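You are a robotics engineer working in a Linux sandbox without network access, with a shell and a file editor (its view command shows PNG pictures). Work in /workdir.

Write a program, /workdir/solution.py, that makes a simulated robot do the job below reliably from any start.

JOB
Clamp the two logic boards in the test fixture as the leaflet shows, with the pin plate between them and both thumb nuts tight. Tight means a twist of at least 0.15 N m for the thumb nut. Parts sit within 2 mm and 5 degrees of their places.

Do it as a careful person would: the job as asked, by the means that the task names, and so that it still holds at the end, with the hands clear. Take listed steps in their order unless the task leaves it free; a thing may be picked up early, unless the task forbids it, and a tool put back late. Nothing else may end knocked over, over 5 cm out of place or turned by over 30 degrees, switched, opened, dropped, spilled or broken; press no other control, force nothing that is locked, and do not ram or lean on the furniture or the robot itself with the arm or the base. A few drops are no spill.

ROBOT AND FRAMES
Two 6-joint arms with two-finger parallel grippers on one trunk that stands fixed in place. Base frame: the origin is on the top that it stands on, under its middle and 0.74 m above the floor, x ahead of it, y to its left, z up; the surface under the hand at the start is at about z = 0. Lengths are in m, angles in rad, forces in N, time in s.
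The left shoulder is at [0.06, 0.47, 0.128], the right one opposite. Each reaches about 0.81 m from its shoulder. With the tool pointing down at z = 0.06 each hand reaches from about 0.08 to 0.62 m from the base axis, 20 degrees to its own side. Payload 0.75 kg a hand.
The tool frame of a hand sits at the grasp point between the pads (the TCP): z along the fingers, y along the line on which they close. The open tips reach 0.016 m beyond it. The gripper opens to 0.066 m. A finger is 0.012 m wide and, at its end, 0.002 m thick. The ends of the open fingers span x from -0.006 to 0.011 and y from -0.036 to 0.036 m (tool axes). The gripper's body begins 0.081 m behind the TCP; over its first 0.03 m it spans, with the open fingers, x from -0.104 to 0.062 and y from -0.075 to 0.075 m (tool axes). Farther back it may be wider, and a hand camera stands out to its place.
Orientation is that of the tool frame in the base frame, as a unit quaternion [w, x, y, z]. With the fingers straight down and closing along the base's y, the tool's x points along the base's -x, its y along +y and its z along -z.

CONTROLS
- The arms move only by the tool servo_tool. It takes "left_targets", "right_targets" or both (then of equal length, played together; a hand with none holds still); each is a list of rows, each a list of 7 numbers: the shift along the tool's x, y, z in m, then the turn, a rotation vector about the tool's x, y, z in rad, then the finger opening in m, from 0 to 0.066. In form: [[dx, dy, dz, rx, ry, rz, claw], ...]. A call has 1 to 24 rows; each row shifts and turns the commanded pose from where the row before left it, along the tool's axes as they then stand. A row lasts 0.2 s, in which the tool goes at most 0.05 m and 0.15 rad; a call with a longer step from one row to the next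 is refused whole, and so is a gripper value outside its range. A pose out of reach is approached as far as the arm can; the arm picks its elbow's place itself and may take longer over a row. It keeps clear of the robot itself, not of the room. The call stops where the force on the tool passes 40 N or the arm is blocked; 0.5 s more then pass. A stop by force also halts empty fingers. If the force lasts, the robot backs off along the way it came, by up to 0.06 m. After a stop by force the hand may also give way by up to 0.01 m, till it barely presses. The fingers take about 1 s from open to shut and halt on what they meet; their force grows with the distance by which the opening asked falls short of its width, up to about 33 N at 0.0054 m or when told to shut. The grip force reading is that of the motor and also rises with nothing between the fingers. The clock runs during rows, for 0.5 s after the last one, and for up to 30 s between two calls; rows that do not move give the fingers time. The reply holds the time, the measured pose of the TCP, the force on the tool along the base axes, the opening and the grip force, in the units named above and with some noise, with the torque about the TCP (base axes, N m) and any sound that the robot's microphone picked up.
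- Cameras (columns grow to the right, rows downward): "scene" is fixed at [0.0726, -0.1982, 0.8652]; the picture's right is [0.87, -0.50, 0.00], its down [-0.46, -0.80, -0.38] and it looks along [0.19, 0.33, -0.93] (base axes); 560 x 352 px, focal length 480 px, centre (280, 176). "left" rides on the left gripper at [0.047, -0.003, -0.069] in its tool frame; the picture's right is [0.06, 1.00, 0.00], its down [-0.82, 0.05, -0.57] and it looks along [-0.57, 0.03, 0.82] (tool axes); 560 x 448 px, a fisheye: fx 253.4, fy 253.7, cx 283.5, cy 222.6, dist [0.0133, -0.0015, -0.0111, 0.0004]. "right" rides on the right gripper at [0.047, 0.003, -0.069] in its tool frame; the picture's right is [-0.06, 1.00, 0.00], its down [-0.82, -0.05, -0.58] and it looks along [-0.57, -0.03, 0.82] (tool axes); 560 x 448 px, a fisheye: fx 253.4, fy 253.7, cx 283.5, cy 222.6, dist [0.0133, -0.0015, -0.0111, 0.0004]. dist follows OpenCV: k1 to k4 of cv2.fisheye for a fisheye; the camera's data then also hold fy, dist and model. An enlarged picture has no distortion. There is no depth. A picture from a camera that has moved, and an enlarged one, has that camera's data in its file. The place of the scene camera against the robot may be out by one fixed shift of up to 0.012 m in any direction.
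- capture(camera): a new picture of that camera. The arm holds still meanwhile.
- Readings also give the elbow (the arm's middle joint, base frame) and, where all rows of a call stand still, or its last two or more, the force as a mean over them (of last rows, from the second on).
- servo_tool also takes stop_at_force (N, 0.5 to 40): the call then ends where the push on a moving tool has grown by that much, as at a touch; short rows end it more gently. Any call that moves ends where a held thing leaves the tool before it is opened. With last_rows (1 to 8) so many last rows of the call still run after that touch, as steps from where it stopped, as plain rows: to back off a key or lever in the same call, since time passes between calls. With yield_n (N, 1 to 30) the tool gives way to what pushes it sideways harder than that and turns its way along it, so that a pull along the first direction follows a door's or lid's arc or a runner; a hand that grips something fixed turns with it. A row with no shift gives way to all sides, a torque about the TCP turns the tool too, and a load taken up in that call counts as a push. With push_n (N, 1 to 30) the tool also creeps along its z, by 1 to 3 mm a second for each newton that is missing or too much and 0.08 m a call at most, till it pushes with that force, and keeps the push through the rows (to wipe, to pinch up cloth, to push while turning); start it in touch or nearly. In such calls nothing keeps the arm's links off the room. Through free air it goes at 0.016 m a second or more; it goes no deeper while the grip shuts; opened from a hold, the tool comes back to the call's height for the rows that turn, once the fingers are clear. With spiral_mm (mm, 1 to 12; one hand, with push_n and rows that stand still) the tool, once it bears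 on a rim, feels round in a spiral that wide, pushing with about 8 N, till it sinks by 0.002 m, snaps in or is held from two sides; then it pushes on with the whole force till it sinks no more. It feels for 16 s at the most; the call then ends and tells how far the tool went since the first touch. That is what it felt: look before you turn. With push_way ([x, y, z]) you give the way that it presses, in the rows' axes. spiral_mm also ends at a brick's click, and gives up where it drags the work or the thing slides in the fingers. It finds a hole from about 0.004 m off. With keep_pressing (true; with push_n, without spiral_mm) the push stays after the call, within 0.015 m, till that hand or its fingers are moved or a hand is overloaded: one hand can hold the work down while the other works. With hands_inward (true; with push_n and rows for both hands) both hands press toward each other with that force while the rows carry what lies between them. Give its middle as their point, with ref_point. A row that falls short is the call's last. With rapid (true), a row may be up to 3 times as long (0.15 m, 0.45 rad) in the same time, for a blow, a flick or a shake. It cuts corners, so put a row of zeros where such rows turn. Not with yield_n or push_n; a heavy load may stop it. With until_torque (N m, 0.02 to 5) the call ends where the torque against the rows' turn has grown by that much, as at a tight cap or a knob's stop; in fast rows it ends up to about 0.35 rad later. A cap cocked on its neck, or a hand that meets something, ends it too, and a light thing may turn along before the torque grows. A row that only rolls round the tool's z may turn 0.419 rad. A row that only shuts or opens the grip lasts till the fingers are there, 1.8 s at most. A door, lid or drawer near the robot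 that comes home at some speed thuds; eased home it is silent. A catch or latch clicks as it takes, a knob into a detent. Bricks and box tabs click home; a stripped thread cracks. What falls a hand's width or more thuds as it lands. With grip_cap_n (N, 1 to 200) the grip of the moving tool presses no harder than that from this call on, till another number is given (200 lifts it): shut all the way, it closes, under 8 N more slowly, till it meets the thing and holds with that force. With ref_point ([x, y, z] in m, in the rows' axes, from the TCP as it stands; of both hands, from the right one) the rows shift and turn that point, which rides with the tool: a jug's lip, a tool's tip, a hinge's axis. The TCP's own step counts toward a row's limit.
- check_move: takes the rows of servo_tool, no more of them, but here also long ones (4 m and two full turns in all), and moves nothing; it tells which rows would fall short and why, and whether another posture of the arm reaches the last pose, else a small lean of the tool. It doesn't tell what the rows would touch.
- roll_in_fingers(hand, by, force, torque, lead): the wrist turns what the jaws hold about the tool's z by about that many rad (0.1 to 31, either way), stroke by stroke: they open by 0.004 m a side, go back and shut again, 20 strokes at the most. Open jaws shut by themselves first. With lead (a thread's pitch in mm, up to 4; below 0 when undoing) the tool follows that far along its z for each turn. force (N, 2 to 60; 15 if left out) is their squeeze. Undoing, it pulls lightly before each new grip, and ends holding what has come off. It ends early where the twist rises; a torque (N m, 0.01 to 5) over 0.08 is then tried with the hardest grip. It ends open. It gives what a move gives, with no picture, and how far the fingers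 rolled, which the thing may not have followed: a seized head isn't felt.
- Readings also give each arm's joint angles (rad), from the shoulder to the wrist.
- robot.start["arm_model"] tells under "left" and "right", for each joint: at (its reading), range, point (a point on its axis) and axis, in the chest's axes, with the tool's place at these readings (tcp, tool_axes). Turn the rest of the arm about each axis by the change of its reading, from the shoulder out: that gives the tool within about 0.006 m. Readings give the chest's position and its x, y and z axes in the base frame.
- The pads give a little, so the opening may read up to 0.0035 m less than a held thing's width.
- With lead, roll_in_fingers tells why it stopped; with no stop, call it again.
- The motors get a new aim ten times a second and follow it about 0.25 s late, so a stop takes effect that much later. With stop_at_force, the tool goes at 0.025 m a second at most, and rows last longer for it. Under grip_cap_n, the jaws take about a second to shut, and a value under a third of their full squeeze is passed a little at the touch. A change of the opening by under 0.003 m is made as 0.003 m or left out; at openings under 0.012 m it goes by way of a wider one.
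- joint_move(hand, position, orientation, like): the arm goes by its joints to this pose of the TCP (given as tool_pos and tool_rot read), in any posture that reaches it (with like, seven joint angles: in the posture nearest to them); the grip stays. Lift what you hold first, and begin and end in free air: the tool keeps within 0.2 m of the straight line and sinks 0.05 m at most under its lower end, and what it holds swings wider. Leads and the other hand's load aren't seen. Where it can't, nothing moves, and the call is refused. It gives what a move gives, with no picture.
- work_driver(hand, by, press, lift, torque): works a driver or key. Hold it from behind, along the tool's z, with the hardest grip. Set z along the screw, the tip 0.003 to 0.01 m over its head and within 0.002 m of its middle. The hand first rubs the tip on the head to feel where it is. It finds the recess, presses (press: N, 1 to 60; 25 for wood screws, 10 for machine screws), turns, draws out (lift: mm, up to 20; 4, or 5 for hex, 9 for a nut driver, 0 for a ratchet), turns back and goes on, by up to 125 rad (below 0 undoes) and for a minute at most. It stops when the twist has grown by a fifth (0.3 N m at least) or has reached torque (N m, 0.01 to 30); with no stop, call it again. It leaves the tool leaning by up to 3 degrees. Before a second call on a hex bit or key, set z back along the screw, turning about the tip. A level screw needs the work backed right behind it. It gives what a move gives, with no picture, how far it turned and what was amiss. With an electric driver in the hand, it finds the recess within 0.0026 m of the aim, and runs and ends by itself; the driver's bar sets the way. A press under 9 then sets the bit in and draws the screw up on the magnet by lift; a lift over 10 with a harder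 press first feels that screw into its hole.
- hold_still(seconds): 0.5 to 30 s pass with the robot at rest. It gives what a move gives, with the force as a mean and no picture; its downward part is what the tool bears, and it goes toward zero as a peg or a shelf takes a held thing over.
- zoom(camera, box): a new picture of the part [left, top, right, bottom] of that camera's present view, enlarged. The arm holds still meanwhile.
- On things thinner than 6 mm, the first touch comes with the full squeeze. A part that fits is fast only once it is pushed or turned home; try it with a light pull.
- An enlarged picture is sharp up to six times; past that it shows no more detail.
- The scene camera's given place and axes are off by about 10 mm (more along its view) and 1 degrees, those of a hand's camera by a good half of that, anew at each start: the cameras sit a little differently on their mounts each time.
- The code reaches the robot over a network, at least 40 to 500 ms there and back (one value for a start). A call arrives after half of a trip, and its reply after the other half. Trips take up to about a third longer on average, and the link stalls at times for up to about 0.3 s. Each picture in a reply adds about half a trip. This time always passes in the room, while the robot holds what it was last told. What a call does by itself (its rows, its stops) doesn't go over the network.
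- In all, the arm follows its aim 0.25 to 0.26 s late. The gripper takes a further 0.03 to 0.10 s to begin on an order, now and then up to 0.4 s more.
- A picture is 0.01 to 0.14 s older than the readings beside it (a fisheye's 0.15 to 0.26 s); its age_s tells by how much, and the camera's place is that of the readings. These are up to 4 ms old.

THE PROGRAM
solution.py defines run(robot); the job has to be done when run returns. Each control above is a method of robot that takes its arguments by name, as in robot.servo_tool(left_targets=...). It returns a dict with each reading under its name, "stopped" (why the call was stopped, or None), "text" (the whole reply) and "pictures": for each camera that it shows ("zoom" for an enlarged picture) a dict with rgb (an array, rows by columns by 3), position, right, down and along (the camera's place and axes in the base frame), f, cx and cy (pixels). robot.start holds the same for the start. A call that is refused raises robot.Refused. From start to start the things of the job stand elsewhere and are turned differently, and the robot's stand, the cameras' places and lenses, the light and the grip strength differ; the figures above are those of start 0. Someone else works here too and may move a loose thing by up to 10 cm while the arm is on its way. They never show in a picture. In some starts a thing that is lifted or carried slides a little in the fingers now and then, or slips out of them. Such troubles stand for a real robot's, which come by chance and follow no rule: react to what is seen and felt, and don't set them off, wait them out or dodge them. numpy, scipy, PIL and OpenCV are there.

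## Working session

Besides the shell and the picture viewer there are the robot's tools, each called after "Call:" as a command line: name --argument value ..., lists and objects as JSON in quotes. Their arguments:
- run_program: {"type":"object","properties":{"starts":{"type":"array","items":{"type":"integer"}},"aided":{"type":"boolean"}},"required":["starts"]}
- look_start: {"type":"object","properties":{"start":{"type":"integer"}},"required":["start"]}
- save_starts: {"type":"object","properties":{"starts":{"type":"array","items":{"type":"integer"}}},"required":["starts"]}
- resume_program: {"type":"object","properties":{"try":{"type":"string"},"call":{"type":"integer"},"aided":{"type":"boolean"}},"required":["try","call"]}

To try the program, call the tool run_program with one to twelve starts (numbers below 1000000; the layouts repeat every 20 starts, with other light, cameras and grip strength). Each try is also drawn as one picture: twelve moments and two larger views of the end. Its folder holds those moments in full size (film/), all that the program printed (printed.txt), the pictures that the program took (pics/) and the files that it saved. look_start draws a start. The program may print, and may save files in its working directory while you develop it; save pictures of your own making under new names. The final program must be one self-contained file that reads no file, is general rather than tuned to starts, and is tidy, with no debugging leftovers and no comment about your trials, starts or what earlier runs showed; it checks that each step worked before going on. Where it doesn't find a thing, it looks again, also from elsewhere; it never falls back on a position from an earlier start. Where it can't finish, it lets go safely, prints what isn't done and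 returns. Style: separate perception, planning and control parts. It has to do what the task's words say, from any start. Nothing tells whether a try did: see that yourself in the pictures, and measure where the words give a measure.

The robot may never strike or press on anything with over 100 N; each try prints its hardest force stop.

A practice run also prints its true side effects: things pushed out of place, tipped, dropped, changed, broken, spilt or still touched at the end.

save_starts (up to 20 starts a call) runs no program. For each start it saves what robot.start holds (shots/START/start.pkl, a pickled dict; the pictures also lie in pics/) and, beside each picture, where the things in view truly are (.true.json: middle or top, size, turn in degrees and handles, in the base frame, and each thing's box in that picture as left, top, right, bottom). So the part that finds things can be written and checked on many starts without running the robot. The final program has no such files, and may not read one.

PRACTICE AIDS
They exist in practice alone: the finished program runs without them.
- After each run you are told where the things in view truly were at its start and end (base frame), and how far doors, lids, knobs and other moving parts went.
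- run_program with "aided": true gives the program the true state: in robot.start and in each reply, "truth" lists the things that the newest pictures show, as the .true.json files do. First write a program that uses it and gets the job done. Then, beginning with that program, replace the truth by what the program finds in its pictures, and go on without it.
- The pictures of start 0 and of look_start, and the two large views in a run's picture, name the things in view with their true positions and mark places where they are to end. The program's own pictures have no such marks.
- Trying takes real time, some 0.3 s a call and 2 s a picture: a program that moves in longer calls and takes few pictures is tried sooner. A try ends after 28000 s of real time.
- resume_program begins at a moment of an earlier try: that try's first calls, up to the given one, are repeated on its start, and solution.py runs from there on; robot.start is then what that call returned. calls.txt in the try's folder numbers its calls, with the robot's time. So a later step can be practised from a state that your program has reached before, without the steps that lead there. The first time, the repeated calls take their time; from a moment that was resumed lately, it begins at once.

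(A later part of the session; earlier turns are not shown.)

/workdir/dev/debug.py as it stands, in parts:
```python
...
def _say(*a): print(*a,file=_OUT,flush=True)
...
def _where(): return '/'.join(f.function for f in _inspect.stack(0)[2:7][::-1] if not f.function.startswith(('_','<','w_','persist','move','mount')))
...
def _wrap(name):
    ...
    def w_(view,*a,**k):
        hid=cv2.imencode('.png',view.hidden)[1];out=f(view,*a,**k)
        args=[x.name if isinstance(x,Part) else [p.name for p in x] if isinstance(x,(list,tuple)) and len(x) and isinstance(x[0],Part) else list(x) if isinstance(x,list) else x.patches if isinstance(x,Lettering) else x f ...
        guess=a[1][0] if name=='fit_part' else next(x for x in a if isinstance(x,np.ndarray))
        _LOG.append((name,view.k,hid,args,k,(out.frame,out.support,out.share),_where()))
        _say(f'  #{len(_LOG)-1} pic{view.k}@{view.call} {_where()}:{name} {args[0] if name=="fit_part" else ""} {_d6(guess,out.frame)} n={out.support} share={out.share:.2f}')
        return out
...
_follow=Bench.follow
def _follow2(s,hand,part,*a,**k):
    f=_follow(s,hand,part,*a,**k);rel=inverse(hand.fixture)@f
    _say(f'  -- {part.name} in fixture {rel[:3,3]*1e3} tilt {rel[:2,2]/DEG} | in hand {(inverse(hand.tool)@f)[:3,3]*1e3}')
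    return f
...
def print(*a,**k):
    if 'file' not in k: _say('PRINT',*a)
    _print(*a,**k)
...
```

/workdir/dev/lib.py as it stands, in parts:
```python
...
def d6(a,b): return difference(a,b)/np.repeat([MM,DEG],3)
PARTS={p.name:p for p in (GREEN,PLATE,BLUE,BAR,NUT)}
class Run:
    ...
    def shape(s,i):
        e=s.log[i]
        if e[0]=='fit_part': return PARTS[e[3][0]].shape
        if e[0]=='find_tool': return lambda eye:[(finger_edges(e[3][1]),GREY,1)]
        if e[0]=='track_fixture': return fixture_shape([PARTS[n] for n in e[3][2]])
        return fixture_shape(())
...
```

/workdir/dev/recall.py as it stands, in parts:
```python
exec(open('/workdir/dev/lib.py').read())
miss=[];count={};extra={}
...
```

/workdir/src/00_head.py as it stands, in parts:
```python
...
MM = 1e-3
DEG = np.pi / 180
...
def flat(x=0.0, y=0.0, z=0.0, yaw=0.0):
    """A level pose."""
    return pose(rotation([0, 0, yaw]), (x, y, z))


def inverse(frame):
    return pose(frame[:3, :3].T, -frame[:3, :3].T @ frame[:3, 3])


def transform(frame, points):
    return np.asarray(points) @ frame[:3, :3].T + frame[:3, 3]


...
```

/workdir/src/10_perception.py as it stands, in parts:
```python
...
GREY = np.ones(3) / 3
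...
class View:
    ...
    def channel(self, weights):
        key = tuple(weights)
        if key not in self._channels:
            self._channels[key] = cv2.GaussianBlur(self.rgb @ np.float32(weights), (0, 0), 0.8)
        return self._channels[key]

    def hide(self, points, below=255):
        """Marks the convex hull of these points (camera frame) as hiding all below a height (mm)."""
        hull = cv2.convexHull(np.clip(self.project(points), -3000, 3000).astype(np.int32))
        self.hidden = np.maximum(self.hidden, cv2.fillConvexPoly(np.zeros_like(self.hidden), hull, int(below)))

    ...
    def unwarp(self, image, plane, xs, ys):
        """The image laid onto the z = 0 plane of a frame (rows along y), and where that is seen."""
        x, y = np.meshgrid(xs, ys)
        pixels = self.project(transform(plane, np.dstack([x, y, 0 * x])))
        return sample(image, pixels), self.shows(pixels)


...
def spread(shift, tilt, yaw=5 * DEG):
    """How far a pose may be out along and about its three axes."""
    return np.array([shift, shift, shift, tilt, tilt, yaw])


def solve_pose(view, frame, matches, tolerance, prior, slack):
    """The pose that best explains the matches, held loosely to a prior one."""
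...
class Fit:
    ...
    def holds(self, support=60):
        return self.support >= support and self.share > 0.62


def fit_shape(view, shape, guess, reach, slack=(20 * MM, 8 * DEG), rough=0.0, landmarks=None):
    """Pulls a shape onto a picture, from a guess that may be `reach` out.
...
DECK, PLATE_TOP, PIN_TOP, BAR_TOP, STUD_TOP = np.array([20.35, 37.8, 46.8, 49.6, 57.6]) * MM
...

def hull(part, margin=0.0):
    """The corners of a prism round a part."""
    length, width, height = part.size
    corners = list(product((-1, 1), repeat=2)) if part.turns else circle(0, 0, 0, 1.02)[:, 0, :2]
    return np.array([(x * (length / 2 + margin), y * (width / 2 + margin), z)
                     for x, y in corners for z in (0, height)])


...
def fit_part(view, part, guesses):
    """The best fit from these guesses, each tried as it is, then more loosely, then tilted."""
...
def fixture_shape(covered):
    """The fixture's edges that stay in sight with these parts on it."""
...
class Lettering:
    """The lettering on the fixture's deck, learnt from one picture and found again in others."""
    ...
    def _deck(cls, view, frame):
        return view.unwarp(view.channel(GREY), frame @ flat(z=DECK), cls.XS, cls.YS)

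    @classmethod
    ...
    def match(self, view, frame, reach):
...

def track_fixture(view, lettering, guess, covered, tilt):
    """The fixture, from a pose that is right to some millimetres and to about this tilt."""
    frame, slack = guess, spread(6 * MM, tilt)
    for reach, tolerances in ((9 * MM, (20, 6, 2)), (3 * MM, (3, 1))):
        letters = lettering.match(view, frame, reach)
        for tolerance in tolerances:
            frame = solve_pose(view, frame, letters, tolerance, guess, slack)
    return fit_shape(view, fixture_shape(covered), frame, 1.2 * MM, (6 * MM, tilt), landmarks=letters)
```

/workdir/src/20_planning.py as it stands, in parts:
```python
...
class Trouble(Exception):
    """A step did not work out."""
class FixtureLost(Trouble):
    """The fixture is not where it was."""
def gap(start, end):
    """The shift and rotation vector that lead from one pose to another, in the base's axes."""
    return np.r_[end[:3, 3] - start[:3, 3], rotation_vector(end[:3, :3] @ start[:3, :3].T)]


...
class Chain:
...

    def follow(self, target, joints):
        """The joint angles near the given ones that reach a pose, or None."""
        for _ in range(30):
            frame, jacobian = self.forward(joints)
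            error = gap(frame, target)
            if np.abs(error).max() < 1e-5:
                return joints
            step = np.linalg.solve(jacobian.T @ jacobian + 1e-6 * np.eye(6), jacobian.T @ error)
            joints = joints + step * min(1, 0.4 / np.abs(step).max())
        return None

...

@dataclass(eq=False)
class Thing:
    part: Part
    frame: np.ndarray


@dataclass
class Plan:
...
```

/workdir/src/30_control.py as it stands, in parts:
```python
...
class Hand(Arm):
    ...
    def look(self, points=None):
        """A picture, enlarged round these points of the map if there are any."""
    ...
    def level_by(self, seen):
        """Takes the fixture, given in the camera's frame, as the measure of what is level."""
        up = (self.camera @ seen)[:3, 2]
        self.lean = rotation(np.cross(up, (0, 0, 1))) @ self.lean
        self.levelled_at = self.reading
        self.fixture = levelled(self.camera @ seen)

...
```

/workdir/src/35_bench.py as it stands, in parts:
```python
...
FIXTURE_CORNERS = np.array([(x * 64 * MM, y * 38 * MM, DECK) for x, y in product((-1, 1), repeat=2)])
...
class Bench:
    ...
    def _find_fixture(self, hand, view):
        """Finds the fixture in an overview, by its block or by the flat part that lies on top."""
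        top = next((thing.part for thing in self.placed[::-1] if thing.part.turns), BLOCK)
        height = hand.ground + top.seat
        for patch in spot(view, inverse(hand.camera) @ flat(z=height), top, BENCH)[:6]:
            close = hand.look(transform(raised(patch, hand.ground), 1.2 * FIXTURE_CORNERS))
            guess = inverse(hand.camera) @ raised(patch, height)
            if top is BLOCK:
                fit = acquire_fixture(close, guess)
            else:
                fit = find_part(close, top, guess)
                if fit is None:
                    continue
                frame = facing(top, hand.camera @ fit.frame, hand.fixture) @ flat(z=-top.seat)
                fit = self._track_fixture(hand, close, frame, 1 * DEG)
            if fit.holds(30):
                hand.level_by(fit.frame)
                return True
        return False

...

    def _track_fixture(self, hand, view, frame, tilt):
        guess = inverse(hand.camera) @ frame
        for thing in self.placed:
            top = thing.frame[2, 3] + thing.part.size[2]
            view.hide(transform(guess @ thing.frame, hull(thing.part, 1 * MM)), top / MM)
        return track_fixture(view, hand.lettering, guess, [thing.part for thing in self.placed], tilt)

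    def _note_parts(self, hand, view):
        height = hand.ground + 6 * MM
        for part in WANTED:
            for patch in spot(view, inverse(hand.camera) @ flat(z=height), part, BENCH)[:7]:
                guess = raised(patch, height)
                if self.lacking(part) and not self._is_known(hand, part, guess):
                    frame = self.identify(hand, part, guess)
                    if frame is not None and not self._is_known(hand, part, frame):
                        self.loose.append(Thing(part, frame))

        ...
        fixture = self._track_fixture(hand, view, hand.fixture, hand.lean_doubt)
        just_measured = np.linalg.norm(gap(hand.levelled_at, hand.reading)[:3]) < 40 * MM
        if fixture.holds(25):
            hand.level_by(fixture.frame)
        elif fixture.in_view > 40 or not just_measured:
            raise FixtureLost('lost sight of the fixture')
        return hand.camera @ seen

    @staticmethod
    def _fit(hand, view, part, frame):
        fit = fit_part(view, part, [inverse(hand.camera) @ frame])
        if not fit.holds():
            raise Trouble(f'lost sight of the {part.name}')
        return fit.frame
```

View /workdir/pics/a.png

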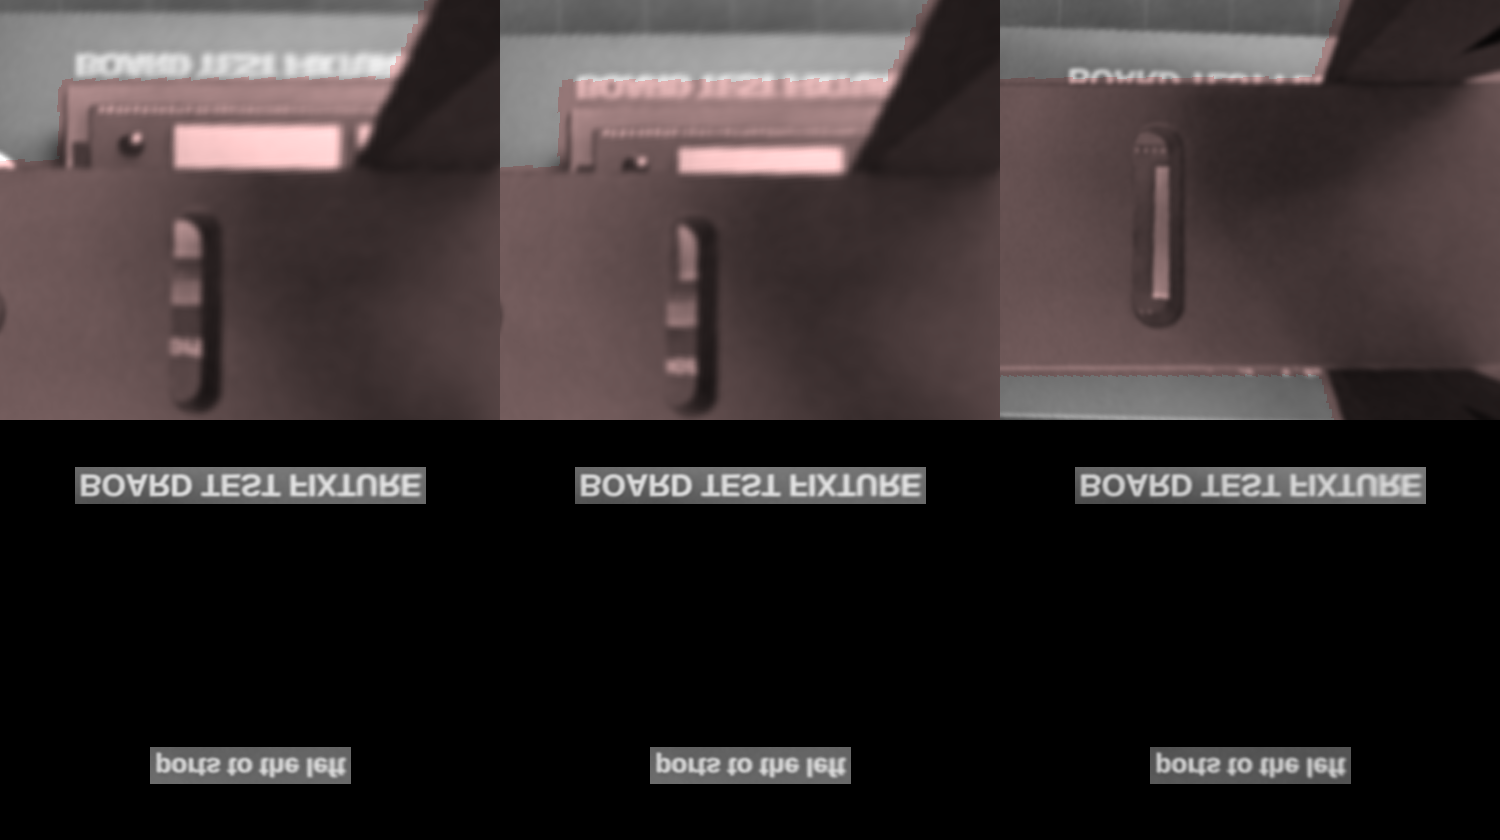

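```bash
cd /workdir && python3 - <<'E'
p='src/10_perception.py';s=open(p).read()
a=s.index('def track_fixture(')
s=s[:a]+'''def track_fixture(view, lettering, guess, placed, tilt):
    """The fixture with these things on it, from a pose that is right to some millimetres and about this tilt."""
    frame, slack = guess, spread(6 * MM, tilt)
    for reach, tolerances in ((9 * MM, (40, 12, 4)), (3 * MM, (4, 1.5))):
        letters = lettering.match(view, frame, reach)
        for tolerance in tolerances:
            frame = solve_pose(view, frame, letters, tolerance, guess, slack)
        for thing in placed:
            top = thing.frame[2, 3] + thing.part.size[2]
            view.hide(transform(frame @ thing.frame, hull(thing.part, 1 * MM)), top / MM)
    shape = fixture_shape([thing.part for thing in placed])
    return fit_shape(view, shape, frame, 1.2 * MM, (6 * MM, tilt), landmarks=letters)
'''
s=s.replace('''        return view.unwarp(view.channel(GREY), frame @ flat(z=DECK), cls.XS, cls.YS)
''','''        image, seen = view.unwarp(view.channel(GREY), frame @ flat(z=DECK), cls.XS, cls.YS)
        return cv2.GaussianBlur(image, (0, 0), 1.2), seen
''')
s=s.replace('''def hull(part, margin=0.0):''','''@dataclass(eq=False)
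class Thing:
    part: Part
    frame: np.ndarray


def hull(part, margin=0.0):''')
open(p,'w').write(s)
p='src/20_planning.py';s=open(p).read()
s=s.replace('''@dataclass(eq=False)
class Thing:
    part: Part
    frame: np.ndarray


''','')
open(p,'w').write(s)
p='src/35_bench.py';s=open(p).read()
a=s.index('    def _track_fixture(');b=s.index('    def _note_parts(')
s=s[:a]+s[b:]
s=s.replace('''                fit = self._track_fixture(hand, close, frame, 1 * DEG)
''','''                fit = track_fixture(close, hand.lettering, inverse(hand.camera) @ frame, self.placed, 1 * DEG)
''')
a=s.index('    def follow(')
s=s[:a]+'''    @staticmethod
    def follow(hand, part, frame):
        """Measures a part whose pose is nearly known."""
        fit = fit_part(hand.look(transform(frame, hull(part, 8 * MM))), part, [inverse(hand.camera) @ frame])
        if not fit.holds():
            raise Trouble(f'lost sight of the {part.name}')
        return hand.camera @ fit.frame

    def sight(self, hand, part, frame):
        """Measures a part that is on or over the fixture, and the fixture from the same place."""
        seen = inverse(hand.camera) @ self.follow(hand, part, frame)
        view = hand.look(transform(hand.fixture, FIXTURE_CORNERS))
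        view.hide(transform(seen, hull(part, 0.5 * MM)))
        fit = track_fixture(view, hand.lettering, inverse(hand.camera) @ hand.fixture, self.placed, hand.lean_doubt)
        just_measured = np.linalg.norm(gap(hand.levelled_at, hand.reading)[:3]) < 40 * MM
        if fit.holds(25):
            hand.level_by(fit.frame)
        elif fit.in_view > 40 or not just_measured:
            raise FixtureLost('lost sight of the fixture')
        return hand.camera @ seen
'''
open(p,'w').write(s)

p='dev/debug.py';s=open(p).read()
s=s.replace("[p.name for p in x] if isinstance(x,(list,tuple)) and len(x) and isinstance(x[0],Part)","[(p.part.name,p.frame) for p in x] if isinstance(x,(list,tuple)) and len(x) and isinstance(x[0],Thing)")
s=s.replace("f=_follow(s,hand,part,*a,**k);rel=inverse(hand.fixture)@f\n    _say(","f=_follow(hand,part,*a,**k);rel=inverse(hand.fixture)@f\n    if 'sight' not in _where(): _say(")
open(p,'w').write(s)
p='dev/lib.py';s=open(p).read()
s=s.replace("fixture_shape([PARTS[n] for n in e[3][2]])","fixture_shape([PARTS[n if isinstance(n,str) else n[0]] for n in e[3][2]])")
open(p,'w').write(s)
E
cat > dev/refit.py <<'E'
# re-run logged track_fixture calls with the current code (old logs: masks rebuilt)
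exec(open('/workdir/dev/lib.py').read())
for n in sys.argv[1:]:
    r=Run(n);k=0
    for i,e in enumerate(r.log):
        if e[0]=='track_fixture' and len(e[3][2])==3 and 'thread_on' in e[6] and k<4:
            k+=1
            L=Lettering.__new__(Lettering);L.patches=[(c,w,cv2.GaussianBlur(p,(0,0),1.2)) for c,w,p in e[3][0]]
            v=r.view(i);v.hidden[v.hidden<255]=0
            f=track_fixture(v,L,e[3][1],[Thing(PARTS[x],flat(z=PARTS[x].seat)) for x in e[3][2]],e[3][3])
            print(n,i,'old',e[5][1],round(e[5][2],2),d6(e[3][1],e[5][0]).round(1),'new',f.support,round(f.share,2),d6(e[3][1],f.frame).round(1))
E
python3 dev/refit.py 023_start11 023_start9
```

```text
023_start11 69 old 30 0.41 [-0.9  0.1  0.3 -0.   0.   0.3] new 51 0.68 [-0.8  0.1  0.4 -0.   0.   0.2]
023_start11 77 old 5 0.14 [-0.8  2.1  0.5 -0.2  0.   2.5] new 47 0.76 [-0.4  4.  -0.3 -0.1  0.4 -0.4]
023_start11 85 old 5 0.19 [-1.8  1.8  0.7 -0.2  0.   2.1] new 58 0.94 [-0.3  3.8 -0.6 -0.1  0.3 -0.5]
023_start11 93 old 4 0.12 [-0.5 -0.7  0.7 -0.1  0.  -0.5] new 53 0.85 [ 0.5  4.2  0.4 -0.1  0.1 -0.3]
023_start9 70 old 62 0.91 [-0.5 -0.3  0.4  0.   0.  -0. ] new 62 0.91 [-0.6 -0.3  0.4  0.1  0.   0. ]
023_start9 72 old 68 0.89 [ 0.7 -0.1 -0.2 -0.   0.  -0.1] new 68 0.89 [ 0.7 -0.  -0.2 -0.   0.  -0.1]
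023_start9 74 old 70 0.9 [-0.4 -0.1 -0.  -0.   0.   0. ] new 70 0.89 [-0.4 -0.1 -0.1 -0.   0.   0. ]
023_start9 76 old 72 0.92 [ 0.4  0.1  0.  -0.  -0.   0. ] new 72 0.92 [ 0.4  0.1 -0.  -0.  -0.   0. ]
```

```bash
cd /workdir && ls && cat dev/build.sh && wc -l src/*.py && cat src/00_head.py src/10_perception.py
```

```text
dev
pics
runs
shots
solution.py
src
start0
#!/bin/bash
# usage: build.sh [extra files appended]
cd /workdir
python3 - "$@" <<'PY'
import sys,glob
parts=[open(f).read().strip('\n') for f in sorted(glob.glob('src/[0-9]*.py'))+sys.argv[1:]]
open('solution.py','w').write('\n\n\n'.join(parts)+'\n')
PY
python3 -m py_compile solution.py && rm -rf __pycache__
   89 src/00_head.py
  541 src/10_perception.py
  192 src/20_planning.py
  210 src/30_control.py
  155 src/35_bench.py
  239 src/40_job.py
 1426 total
"""Clamps two logic boards and the pin plate in the test fixture and tightens both thumb nuts.

The file has five parts: geometry, perception, planning, control and the job itself.
Poses are 4 x 4 matrices. A thing's own frame lies in the middle of its underside, x along
its length (ports at -x) and z up. Lengths are in m unless multiplied by MM.
"""
from dataclasses import dataclass
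from itertools import product

import cv2
import numpy as np
from scipy.spatial.transform import Rotation

MM = 1e-3
DEG = np.pi / 180


# ======================================================================================
# Geometry
# ======================================================================================

def rotation(vector):
    return Rotation.from_rotvec(vector).as_matrix()


def rotation_vector(matrix):
    return Rotation.from_matrix(matrix).as_rotvec()


def pose(turn=np.eye(3), place=(0, 0, 0)):
    result = np.eye(4)
    result[:3, :3], result[:3, 3] = turn, place
    return result


def flat(x=0.0, y=0.0, z=0.0, yaw=0.0):
    """A level pose."""
    return pose(rotation([0, 0, yaw]), (x, y, z))


def inverse(frame):
    return pose(frame[:3, :3].T, -frame[:3, :3].T @ frame[:3, 3])


def transform(frame, points):
    return np.asarray(points) @ frame[:3, :3].T + frame[:3, 3]


def nudge(step):
    """The pose made of a shift and a rotation vector."""
    return pose(rotation(step[3:]), step[:3])


def difference(start, end):
    """The shift and rotation vector that lead from one pose to another, in the first one's axes."""
    change = inverse(start) @ end
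    return np.r_[change[:3, 3], rotation_vector(change[:3, :3])]


def yaw_of(frame):
    return np.arctan2(frame[1, 0], frame[0, 0])


def tilt_of(frame):
    return np.arccos(np.clip(frame[2, 2], -1, 1))


def levelled(frame):
    return flat(*frame[:3, 3], yaw_of(frame))


def raised(frame, height):
    return flat(z=height) @ frame


def tilted(frame, degrees, pivot):
    """A pose turned about its own x and y, round a point on its z."""
    return frame @ flat(z=pivot) @ pose(rotation(np.r_[degrees, 0] * DEG)) @ flat(z=-pivot)


def apart(one, other):
    """The level distance between two poses."""
    return np.linalg.norm(one[:2, 3] - other[:2, 3])


def wrap(angle, period=2 * np.pi):
    return (angle + period / 2) % period - period / 2


# ======================================================================================
# Perception: pictures, and fitting the edges of a known shape to them
# ======================================================================================

GREY = np.ones(3) / 3
TINTS = {'green': (-0.6, 1.0, -0.4), 'blue': (-0.7, -0.3, 1.0), 'beige': (0.7, 0.3, -1.0),
         'red': (1.0, -0.8, -0.2), 'brass': (0.25, 0.7, -0.85)}


def colour_gain(rgb):
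    """Gains that make the picture's many grey things grey and their middle brightness 110."""
    pixels = rgb[::3, ::3].reshape(-1, 3).astype(float)
    pixels = pixels[(pixels.min(1) > 45) & (pixels.max(1) < 235)]
    return np.median(pixels.mean(1)[:, None] / pixels, 0) * 110 / np.median(pixels)


def sample(image, pixels):
    pixels = np.clip(pixels, -1e4, 1e4).astype(np.float32)
    return cv2.remap(image, pixels[..., 0], pixels[..., 1], cv2.INTER_CUBIC,
                     borderMode=cv2.BORDER_REPLICATE)


class View:
    """One picture with its lens."""

    def __init__(self, picture, gain):
        self.rgb = (picture['rgb'] * gain).astype(np.float32)
        self.size = np.array(self.rgb.shape[1::-1])
        self.focal = np.array([picture['f'], picture.get('fy', picture['f'])])
        self.centre = np.array([picture['cx'], picture['cy']]) - 0.5
        self.fisheye = picture['dist'] if picture.get('model') == 'fisheye' else None
        axes = np.column_stack([picture['right'], picture['down'], picture['along']])
        self.given = pose(Rotation.from_matrix(axes).as_matrix(), picture['position'])
        self.hidden = np.zeros(self.rgb.shape[:2], np.uint8)
        self._channels = {}

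    def project(self, points):
        if self.fisheye is None:
            return points[..., :2] / np.maximum(points[..., 2:], 1e-4) * self.focal + self.centre
        radius = np.hypot(points[..., 0], points[..., 1]) + 1e-12
        angle = np.arctan2(radius, points[..., 2])
        bent = angle * (1 + sum(k * angle ** (2 * i + 2) for i, k in enumerate(self.fisheye)))
        return points[..., :2] * (bent / radius)[..., None] * self.focal + self.centre

    def box_round(self, points):
        """The square within the picture that comes nearest to holding these points."""
        pixels = np.clip(self.project(points), 0, self.size)
        low, high = pixels.min(0), pixels.max(0)
        half = np.clip((high - low).max() / 2, 40, self.size.min() / 2)
        middle = np.clip((low + high) / 2, half, self.size - half)
        return [int(value) for value in (*(middle - half), *(middle + half))]

    def channel(self, weights):
        key = tuple(weights)
        if key not in self._channels:
            self._channels[key] = cv2.GaussianBlur(self.rgb @ np.float32(weights), (0, 0), 0.8)
        return self._channels[key]

    def hide(self, points, below=255):
        """Marks the convex hull of these points (camera frame) as hiding all below a height (mm)."""
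        hull = cv2.convexHull(np.clip(self.project(points), -3000, 3000).astype(np.int32))
        self.hidden = np.maximum(self.hidden, cv2.fillConvexPoly(np.zeros_like(self.hidden), hull, int(below)))

    def shows(self, pixels, heights=0):
        inside = ((pixels > 3) & (pixels < self.size - 4)).all(-1)
        if self.fisheye is not None:
            inside &= np.linalg.norm((pixels - self.centre) / self.focal, axis=-1) < 1.06
        column, row = np.moveaxis(np.clip(pixels, 0, self.size - 1).astype(int), -1, 0)
        return inside & (self.hidden[row, column] <= np.maximum(heights, 0))

    def unwarp(self, image, plane, xs, ys):
        """The image laid onto the z = 0 plane of a frame (rows along y), and where that is seen."""
        x, y = np.meshgrid(xs, ys)
        pixels = self.project(transform(plane, np.dstack([x, y, 0 * x])))
        return sample(image, pixels), self.shows(pixels)


# An edge is an array of samples, each a point, the edge's direction there and its outward
# direction. Shapes are drawn in mm.

def line(start, end, outward, count):
    start, end = np.array(start, float), np.array(end, float)
    share = ((np.arange(count) + 0.5) / count)[:, None]
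    along = (end - start) / np.linalg.norm(end - start)
    return np.stack([start + share * (end - start), np.tile(along, (count, 1)),
                     np.tile(outward, (count, 1))], 1)


def rectangle(x0, x1, half, z, spacing=2.0):
    nx, ny = (max(3, int(length / spacing)) for length in (x1 - x0, 2 * half))
    return np.vstack([line((x0 + 1, y, z), (x1 - 1, y, z), (0, np.sign(y), 0), nx) for y in (-half, half)]
                     + [line((x, 1 - half, z), (x, half - 1, z), (side, 0, 0), ny)
                        for x, side in ((x0, -1), (x1, 1))])


def circle(x, y, z, radius, count=16):
    angle = np.arange(count) * 2 * np.pi / count
    outward = np.column_stack([np.cos(angle), np.sin(angle), 0 * angle])
    return np.stack([(x, y, z) + radius * outward, outward[:, [1, 0, 2]] * (-1, 1, 0), outward], 1)


def flanks(x, y, z0, z1, radius, eye, count):
    """The two outlines of an upright cylinder."""
    towards = eye[:2] - (x, y)
    middle = np.arctan2(towards[1], towards[0])
    spread = np.arccos(min(radius / np.hypot(*towards), 1))
    sides = [np.array([np.cos(a), np.sin(a), 0]) for a in (middle - spread, middle + spread)]
    return np.vstack([line((x, y, z0) + radius * s, (x, y, z1) + radius * s, s, count) for s in sides])


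def faces(edge, eye):
    """Which samples have their outward side turned to the eye."""
    return ((eye - edge[:, 0]) * edge[:, 2]).sum(1) > 0


def outline(edge, eye, foot):
    """The outline of an upright wall: its foot where it faces the eye, else its top."""
    edge = edge.copy()
    edge[faces(edge, eye), 0, 2] = foot
    return edge


def inner_rim(edge, eye):
    """The part of a hole's rim behind which the hole's wall is not seen."""
    return edge[faces(edge, eye)]


@dataclass
class Matches:
    """Model points, the pixels where they were found and the direction in which that counts."""
    points: np.ndarray
    pixels: np.ndarray
    normals: np.ndarray
    sought: int

    @staticmethod
    def join(groups):
        groups = [Matches(np.zeros((0, 3)), np.zeros((0, 2)), np.zeros((0, 2)), 0)] + list(groups)
        return Matches(*(np.vstack([getattr(g, name) for g in groups])
                         for name in ('points', 'pixels', 'normals')), sum(g.sought for g in groups))

    def residuals(self, view, frame):
        return ((view.project(transform(frame, self.points)) - self.pixels) * self.normals).sum(1)


def match_edge(view, frame, edge, weights, sign, reach):
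    """Looks across each sample for a step in a colour channel (sign 1: it falls outward, 0: any)."""
    points = edge[:, 0] * MM
    pixels = view.project(transform(frame, points))
    seen = view.shows(pixels, edge[:, 0, 2])
    if not seen.any():
        return Matches.join([])
    edge, points, pixels = edge[seen], points[seen], pixels[seen]
    along, outward = (view.project(transform(frame, points + 1e-4 * edge[:, k])) - pixels for k in (1, 2))
    along /= np.linalg.norm(along, axis=1)[:, None] + 1e-12
    normals = along[:, ::-1] * (1, -1)
    normals *= np.where((normals * outward).sum(1) < 0, -1, 1)[:, None]
    offsets = np.arange(-reach - 1, reach + 1.01, 0.5)
    across = pixels[:, None] + offsets[:, None] * normals[:, None]
    profile = sum(sample(view.channel(weights), across + k * along[:, None]) for k in (-1, 0, 1)) / 3
    step = profile[:, :-2] - profile[:, 2:]
    step, offsets = (step * sign if sign else np.abs(step)), offsets[1:-1]
    best = 1 + np.argmax((step * (1 - 0.4 * (offsets / reach) ** 2))[:, 1:-1], 1)
    before, peak, after = (step[np.arange(len(best)), best + k] for k in (-1, 0, 1))
    shift = 0.25 * (before - after) / np.minimum(before - 2 * peak + after, -1e-6)
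    found = (peak > 2.5) & (np.abs(shift) < 0.75)
    pixels = pixels + normals * (offsets[best] + shift)[:, None]
    return Matches(points[found], pixels[found], normals[found], len(points))


def spread(shift, tilt, yaw=5 * DEG):
    """How far a pose may be out along and about its three axes."""
    return np.array([shift, shift, shift, tilt, tilt, yaw])


def solve_pose(view, frame, matches, tolerance, prior, slack):
    """The pose that best explains the matches, held loosely to a prior one."""
    for _ in range(4):
        residuals = matches.residuals(view, frame)
        jacobian = np.column_stack([(matches.residuals(view, frame @ nudge(1e-6 * axis)) - residuals) / 1e-6
                                    for axis in np.eye(6)])
        pull, step = difference(frame, prior), np.zeros(6)
        for _ in range(4):
            weight = 1 / (1 + ((residuals + jacobian @ step) / tolerance) ** 2) ** 2 / tolerance ** 2
            step = np.linalg.solve((jacobian.T * weight) @ jacobian + np.diag(slack ** -2.0),
                                   pull / slack ** 2 - jacobian.T @ (weight * residuals))
        frame = frame @ nudge(step)
    return frame


@dataclass
class Fit:
    frame: np.ndarray       # the thing in the camera's frame
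    support: int            # samples that lie on an edge
    in_view: int

    @property
    def share(self):
        return self.support / max(self.in_view, 1)

    def beats(self, other):
        return other is None or self.support * self.share > other.support * other.share

    def holds(self, support=60):
        return self.support >= support and self.share > 0.62


def fit_shape(view, shape, guess, reach, slack=(20 * MM, 8 * DEG), rough=0.0, landmarks=None):
    """Pulls a shape onto a picture, from a guess that may be `reach` out.

    shape(eye) lists (edge, channel weights, sign). `rough` is how uneven the true edges are.
    """
    frame, slack = guess, spread(*slack)
    scale = view.focal[0] / max(guess[2, 3], 0.04)
    finest = max(2.5, 3 * rough * scale)
    reaches = [max(reach * scale, finest)]
    while reaches[-1] > finest:
        reaches.append(max(finest, 0.6 * reaches[-1]))
    for pixels in reaches + [finest]:
        eye = inverse(frame)[:3, 3] / MM
        groups = [match_edge(view, frame, *group, np.ceil(pixels)) for group in shape(eye)]
        matches = Matches.join(groups + ([landmarks] if landmarks else []))
        frame = solve_pose(view, frame, matches, 0.3 * pixels, guess, slack)
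    support = int((np.abs(matches.residuals(view, frame)) < 0.4 * finest).sum())
    return Fit(frame, support, matches.sought)


# --------------------------------------------------------------------------------------
# The fingers, which tell where a hand's camera really sits
# --------------------------------------------------------------------------------------

TIP_REACH = 15.1 * MM       # from the TCP to the fingers' ends
TIP_MIDDLE = 3.9 * MM       # the middle of their ends along the tool's x


def finger_corners(opening, side):
    """Front and back corner of a finger's end, and points up its outer and its back edge (mm)."""
    corners = np.array([(8.85, 0, 15.0), (-0.97, 0, 15.1), (8.85, 2.2, 15.0),
                        (12.8, 10.06, -4), (-13.7, 3.55, -20)])
    return (corners + (0, opening / MM / 2, 0)) * (1, side, 1)


def finger_edges(opening):
    edges = []
    for side in (-1, 1):
        front, back, outer, up_outer, up_back = finger_corners(opening, side)
        for start, end, outward in ((front, back, (0, -side, 0)), (outer, up_outer, (1, 0, 1)),
                                    (back, up_back, (0, -side, 0))):
            edges.append(line(start + 0.1 * (end - start), end + 0.1 * (start - end), outward, 18))
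    return np.vstack(edges)


def find_tool(view, guess, opening):
    """The tool's frame as its own camera sees it, from the outline of the fingers."""
    edges = finger_edges(opening)
    view.hidden[:] = 0
    brightness = np.log(np.maximum(view.channel(GREY), 0) + 15)
    grid = np.arange(-14, 14.1)
    shifts = np.stack(np.meshgrid(grid, grid, 1.5 * grid), -1).reshape(-1, 1, 3)
    outside, inside = (sample(brightness, view.project(transform(
        guess, (edges[::3, 0] + k * edges[::3, 2] + shifts) * MM))) for k in (0.7, -0.7))
    best = shifts[np.argmax(np.clip(outside - inside, -0.2, 0.4).sum(1)), 0]
    return fit_shape(view, lambda eye: [(edges, GREY, -1)], guess @ pose(place=best * MM),
                     1.5 * MM, slack=(5 * MM, 0.25 * DEG, 0.25 * DEG))


def hide_fingers(view, tool, opening):
    for side in (-1, 1):
        front, back, outer, up_outer, up_back = finger_corners(opening - 2 * MM, side)
        corners = [front + (1, 0, 1), back, outer + (1, 0, 1), up_back, 2 * up_back - back,
                   outer + 2.6 * (up_outer - outer) + (1, 0, 0), up_back + (0, side * 60, -20)]
        view.hide(transform(tool, np.array(corners) * MM))


# --------------------------------------------------------------------------------------
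# The loose parts
# --------------------------------------------------------------------------------------

PINS = ((-27, -8), (27, 3))
STUD_X = 52


def board_shape(tint, shields):
    colour = np.array(TINTS[tint])

    def shape(eye):
        holes = np.vstack([inner_rim(circle(x, y, 2.2, 1.85, 20), eye) for x, y in PINS])
        return [(outline(rectangle(-34, 34, 15, 2.4), eye, 0.4), colour + 0.25 * GREY, 1),
                (np.vstack([rectangle(*span, 11, 3.55) for span in shields]), 0.6 * GREY - colour, 1),
                (holes, colour + 0.25 * GREY, -1)]
    return shape


def plate_shape(eye):
    colour = np.array(TINTS['beige']) + 0.3 * GREY
    return [(outline(rectangle(-38, 38, 19, 5.9), eye, 0.2), colour, 1),
            (rectangle(-37, -34, 9, 6.1, 1.0), GREY, -1),
            (np.vstack([circle(x, y, 5.9, 1.83) for x, y in PINS]), colour, -1)]


def bar_shape(eye):
    colour = np.array(TINTS['red'])
    cuts = [circle(x, 0, 7.9, 3.6, 24) for x in (-STUD_X, STUD_X)]
    cuts += [line((x + side * 2.7, -8, 7.9), (x + side * 2.7, 8, 7.9), (side, 0, 0), 10)
             for x in (-27, 27) for side in (-1, 1)]
    return [(outline(rectangle(-64, 64, 16, 7.9), eye, 0.2), colour, 1),
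            (inner_rim(np.vstack(cuts), eye), colour, -1)]


def nut_shape(eye):
    top, low = circle(0, 0, 15.05, 12.65, 96), circle(0, 0, 4.8, 12.65, 96)
    rim = np.vstack([top[~faces(top, eye)], low[faces(low, eye)]])
    if np.hypot(*eye[:2]) > 0.25 * eye[2]:
        rim = np.vstack([rim, flanks(0, 0, 6, 14, 12.93, eye, 12)])
    return [(rim, TINTS['brass'], 1), (circle(0, 0, 16, 3.32, 48), (0.5, 0.5, 0), -1)]


@dataclass(frozen=True)
class Part:
    name: str
    tint: str
    shape: object
    size: tuple             # length, width and height
    turns: int              # in how many ways round it looks the same; 0 for a round thing
    seat: float             # height of its underside in the fixture
    guide_top: float        # height of the tips of the pins or studs that take it
    ledge: float            # height of what lies under the fingers there
    grip_height: float      # height of the fingers' ends over its underside
    rough: float = 0.0


DECK, PLATE_TOP, PIN_TOP, BAR_TOP, STUD_TOP = np.array([20.35, 37.8, 46.8, 49.6, 57.6]) * MM
GREEN = Part('green logic board', 'green', board_shape('green', ((-20, -2), (2, 20))),
             (68 * MM, 30 * MM, 3.6 * MM), 1, 28.0 * MM, PIN_TOP, DECK, -4.0 * MM)
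PLATE = Part('pin plate', 'beige', plate_shape,
             (76 * MM, 38 * MM, 6 * MM), 1, 31.8 * MM, PIN_TOP, DECK, -3.5 * MM)
BLUE = Part('blue logic board', 'blue', board_shape('blue', ((-20, 8), (11, 20))),
            (68 * MM, 30 * MM, 3.6 * MM), 1, 37.8 * MM, PIN_TOP, PLATE_TOP, -2.5 * MM)
BAR = Part('pressure bar', 'red', bar_shape,
           (128 * MM, 32 * MM, 8 * MM), 2, 41.6 * MM, STUD_TOP, PLATE_TOP, -1.5 * MM)
NUT = Part('thumb nut', 'brass', nut_shape,
           (26 * MM, 26 * MM, 16 * MM), 0, BAR_TOP, STUD_TOP, BAR_TOP, 3.5 * MM, rough=0.3 * MM)
BLOCK = Part("fixture's block", 'beige', None, (62 * MM, 24 * MM, 28 * MM), 2, 0, 0, 0, 0)


@dataclass(eq=False)
class Thing:
    part: Part
    frame: np.ndarray


def hull(part, margin=0.0):
    """The corners of a prism round a part."""
    length, width, height = part.size
    corners = list(product((-1, 1), repeat=2)) if part.turns else circle(0, 0, 0, 1.02)[:, 0, :2]
    return np.array([(x * (length / 2 + margin), y * (width / 2 + margin), z)
                     for x, y in corners for z in (0, height)])


def facing(part, frame, like):
    """Of the poses in which a part looks the same, the one that is turned most like another."""
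    turn = wrap(yaw_of(like) - yaw_of(frame))
    return frame @ flat(yaw=turn - wrap(turn, 2 * np.pi / part.turns) if part.turns else turn)


def colour_masks(rgb, tint):
    """Where a colour shows, allowing for glare on metal and for beige that the light bleaches."""
    red, green, blue = np.moveaxis(np.maximum(rgb, 1), -1, 0)
    yellow = (red < 1.55 * green) & (red > 0.93 * green)
    if tint == 'red':
        return [(red > 1.5 * green) & (green < 1.35 * blue) & (red - green > 25)]
    if tint == 'beige':
        yellow &= green < 1.8 * blue
        return [yellow & (green > 1.1 * blue) & (green > 85) & (red - blue > 25),
                yellow & (green > 1.02 * blue) & (green > 140)]
    mask = {'green': (green > 1.2 * red) & (green > 1.1 * blue) & (green - red > 12),
            'blue': (blue > 1.22 * red) & (blue > 1.12 * green) & (blue - red > 18),
            'brass': yellow & (green > 1.65 * blue) & (green - blue > 18)}[tint]
    glare = rgb.min(2) > 1.55 * np.median(green[green > 1] if green.max() > 1 else green)
    return [mask | glare & (cv2.dilate(mask.astype(np.uint8), np.ones((13, 13))) > 0), mask]


def spot(view, ground, part, extent):
    """Level poses, in the frame `ground`, of the patches that have the part's colour and size."""
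    length, width, height = part.size
    cell, gaps = 1.0 * MM, 7 if part.tint in ('green', 'blue') else 3
    xs, ys = (np.arange(low, high, cell) for low, high in extent)
    rgb, seen = view.unwarp(view.rgb, ground @ flat(z=0.8 * height), xs, ys)
    patches = []
    for mask in colour_masks(rgb * seen[..., None], part.tint):
        mask = cv2.morphologyEx(mask.astype(np.uint8), cv2.MORPH_CLOSE, np.ones((gaps, gaps)))
        for contour in cv2.findContours(mask, cv2.RETR_EXTERNAL, cv2.CHAIN_APPROX_SIMPLE)[0]:
            (column, row), sides, angle = cv2.minAreaRect(contour)
            long, short = (max(sides) + 1) * cell, (min(sides) + 1) * cell
            misfit = max(abs(np.log(long / length)), abs(np.log(short / width)))
            if misfit < 0.45:
                yaw = wrap((angle + 90 * (sides[0] < sides[1])) * DEG, np.pi)
                patches.append((misfit, flat(xs[0] + column * cell, ys[0] + row * cell, 0, yaw)))
    found = []
    for _, frame in sorted(patches, key=lambda patch: patch[0]):
        if all(apart(frame, other) > width / 2 for other in found):
            found.append(frame)
    return found


def fit_part(view, part, guesses):
    """The best fit from these guesses, each tried as it is, then more loosely, then tilted."""
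    trials = [(2.5, 0, 0), (6, 0, 0), (6, 20, 0), (6, -20, 0), (6, 0, 20), (6, 0, -20)]
    best = None
    for reach, *tilt in trials:
        for guess in guesses:
            frame = tilted(guess, tilt, part.size[2])
            fit = fit_shape(view, part.shape, frame, reach * MM, rough=part.rough)
            best = fit if fit.beats(best) else best
        if best.holds() and best.share > 0.8:
            break
    return best


def find_part(view, part, guess):
    """A part near a level guess. It may lie higher, tilted or end for end."""
    patches = spot(view, guess, part, ((-0.09, 0.09), (-0.09, 0.09)))
    if not patches:
        return None
    patch = guess @ min(patches, key=lambda frame: np.hypot(*frame[:2, 3]))
    eye_height = inverse(patch)[2, 3]
    guesses = [pose(patch[:3, :3], patch[:3, 3] * (1 - rise / eye_height)) for rise in (0, 35 * MM)]
    fit = fit_part(view, part, guesses)
    if part.turns == 1:
        turned = fit_part(view, part, [fit.frame @ flat(yaw=np.pi)])
        fit = turned if turned.beats(fit) else fit
    return fit if fit.holds() else None


# --------------------------------------------------------------------------------------
# The fixture
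# --------------------------------------------------------------------------------------

def block_shape(eye):
    return [(outline(rectangle(-31.05, 31.05, 12.1, 27.85), eye, 20.2), TINTS['beige'], 1)]


def fixture_shape(covered):
    """The fixture's edges that stay in sight with these parts on it."""
    def shape(eye):
        screws = [(x, y) for x in (-58, 58) for y in (-32, 32)]
        groups = [(np.vstack([circle(x, y, 20.4, 2.24, 12) for x, y in screws]), GREY, 1),
                  (np.vstack([circle(x, y, 20.7, 0.8, 6) for x, y in screws]), GREY, -1)]
        if not covered:
            groups += block_shape(eye)
        if BAR not in covered:
            groups.append((np.vstack([circle(x, 0, 41.6, 7.03, 32) for x in (-STUD_X, STUD_X)]), GREY, 0))
        return groups + [(np.vstack([circle(x, 0, 57.6, 2.02, 16) for x in (-STUD_X, STUD_X)]), GREY, 0)]
    return shape


class Lettering:
    """The lettering on the fixture's deck, learnt from one picture and found again in others."""
    CELL = 0.2 * MM
    XS, YS = np.arange(-50, 50, 0.2) * MM, np.arange(-42, 42, 0.2) * MM
    HALF = (25, 18)

    def __init__(self, view, frame):
        image, seen = self._deck(view, frame)
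        self.patches = []
        for y, span in ((-29, 30), (27, 15)):
            for x in range(-span, span + 1, 5):
                column, row = np.searchsorted(self.XS, x * MM), np.searchsorted(self.YS, y * MM)
                window = self._window(column, row, 0)
                if seen[window].all() and image[window].std() > 6:
                    self.patches.append((column, row, image[window]))

    @classmethod
    def _deck(cls, view, frame):
        image, seen = view.unwarp(view.channel(GREY), frame @ flat(z=DECK), cls.XS, cls.YS)
        return cv2.GaussianBlur(image, (0, 0), 1.2), seen

    @classmethod
    def _window(cls, column, row, margin):
        wide, high = cls.HALF[0] + margin, cls.HALF[1] + margin
        return slice(row - high, row + high + 1), slice(column - wide, column + wide + 1)

    @classmethod
    def reads_forward(cls, view, frame):
        """Whether the longer line lies at -y, as it does when the frame is the right way round."""
        image, _ = cls._deck(view, frame)
        ends = (np.abs(cls.XS) > 22 * MM) & (np.abs(cls.XS) < 33 * MM)
        near, far = (np.median(image[np.abs(cls.YS - y) < 2 * MM][:, ends].std(1)) for y in (-29 * MM, 29 * MM))
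        return near > far

    def match(self, view, frame, reach):
        image, seen = self._deck(view, frame)
        margin = int(reach / self.CELL)
        points, targets, sought = [], [], 0
        for column, row, patch in self.patches:
            lines = np.flatnonzero(seen[self._window(column, row, 0)].all(1))
            if len(lines) < 0.6 * len(patch):
                continue
            sought += 1
            around = image[self._window(column, row, margin)][lines[0]:lines[-1] + 1 + 2 * margin]
            score = cv2.matchTemplate(around, patch[lines[0]:lines[-1] + 1], cv2.TM_CCOEFF_NORMED)
            j, i = np.unravel_index(np.argmax(score), score.shape)
            if score[j, i] < 0.7 or min(i, j) == 0 or max(i, j) == 2 * margin:
                continue
            shift = [k - margin + 0.5 * (a - c) / min(a - 2 * b + c, -1e-9)
                     for k, (a, b, c) in ((i, score[j, i - 1:i + 2]), (j, score[j - 1:j + 2, i]))]
            points.append((self.XS[column], self.YS[row], DECK))
            targets.append(np.add(points[-1], np.r_[shift, 0] * self.CELL))
        points, targets = np.reshape(points, (-1, 3)), np.reshape(targets, (-1, 3))
        pixels = view.project(transform(frame, targets))
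        copies = 4
        return Matches(np.repeat(points, copies, 0), np.repeat(pixels, copies, 0),
                       np.tile(np.eye(2), (len(points) * copies // 2, 1)), sought * copies)


def acquire_fixture(view, guess):
    """The bare fixture, from a rough pose that may be tilted and the wrong way round."""
    best = None
    for tilt in sorted(product((0, -3.5, 3.5, -7, 7), repeat=2), key=np.linalg.norm)[:21]:
        frame = fit_shape(view, block_shape, tilted(guess, tilt, DECK), 5 * MM, (30 * MM, 0.4 * DEG)).frame
        fit = fit_shape(view, fixture_shape(()), frame, 2 * MM)
        if best is None or fit.share > best.share:
            best = fit
        if best.share > 0.85:
            break
    turn = 0 if Lettering.reads_forward(view, best.frame) else np.pi
    return fit_shape(view, fixture_shape(()), best.frame @ flat(yaw=turn), 1 * MM)


def track_fixture(view, lettering, guess, placed, tilt):
    """The fixture with these things on it, from a pose that is right to some millimetres and about this tilt."""
    frame, slack = guess, spread(6 * MM, tilt)
    for reach, tolerances in ((9 * MM, (40, 12, 4)), (3 * MM, (4, 1.5))):
        letters = lettering.match(view, frame, reach)
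        for tolerance in tolerances:
            frame = solve_pose(view, frame, letters, tolerance, guess, slack)
        for thing in placed:
            top = thing.frame[2, 3] + thing.part.size[2]
            view.hide(transform(frame @ thing.frame, hull(thing.part, 1 * MM)), top / MM)
    shape = fixture_shape([thing.part for thing in placed])
    return fit_shape(view, shape, frame, 1.2 * MM, (6 * MM, tilt), landmarks=letters)
```

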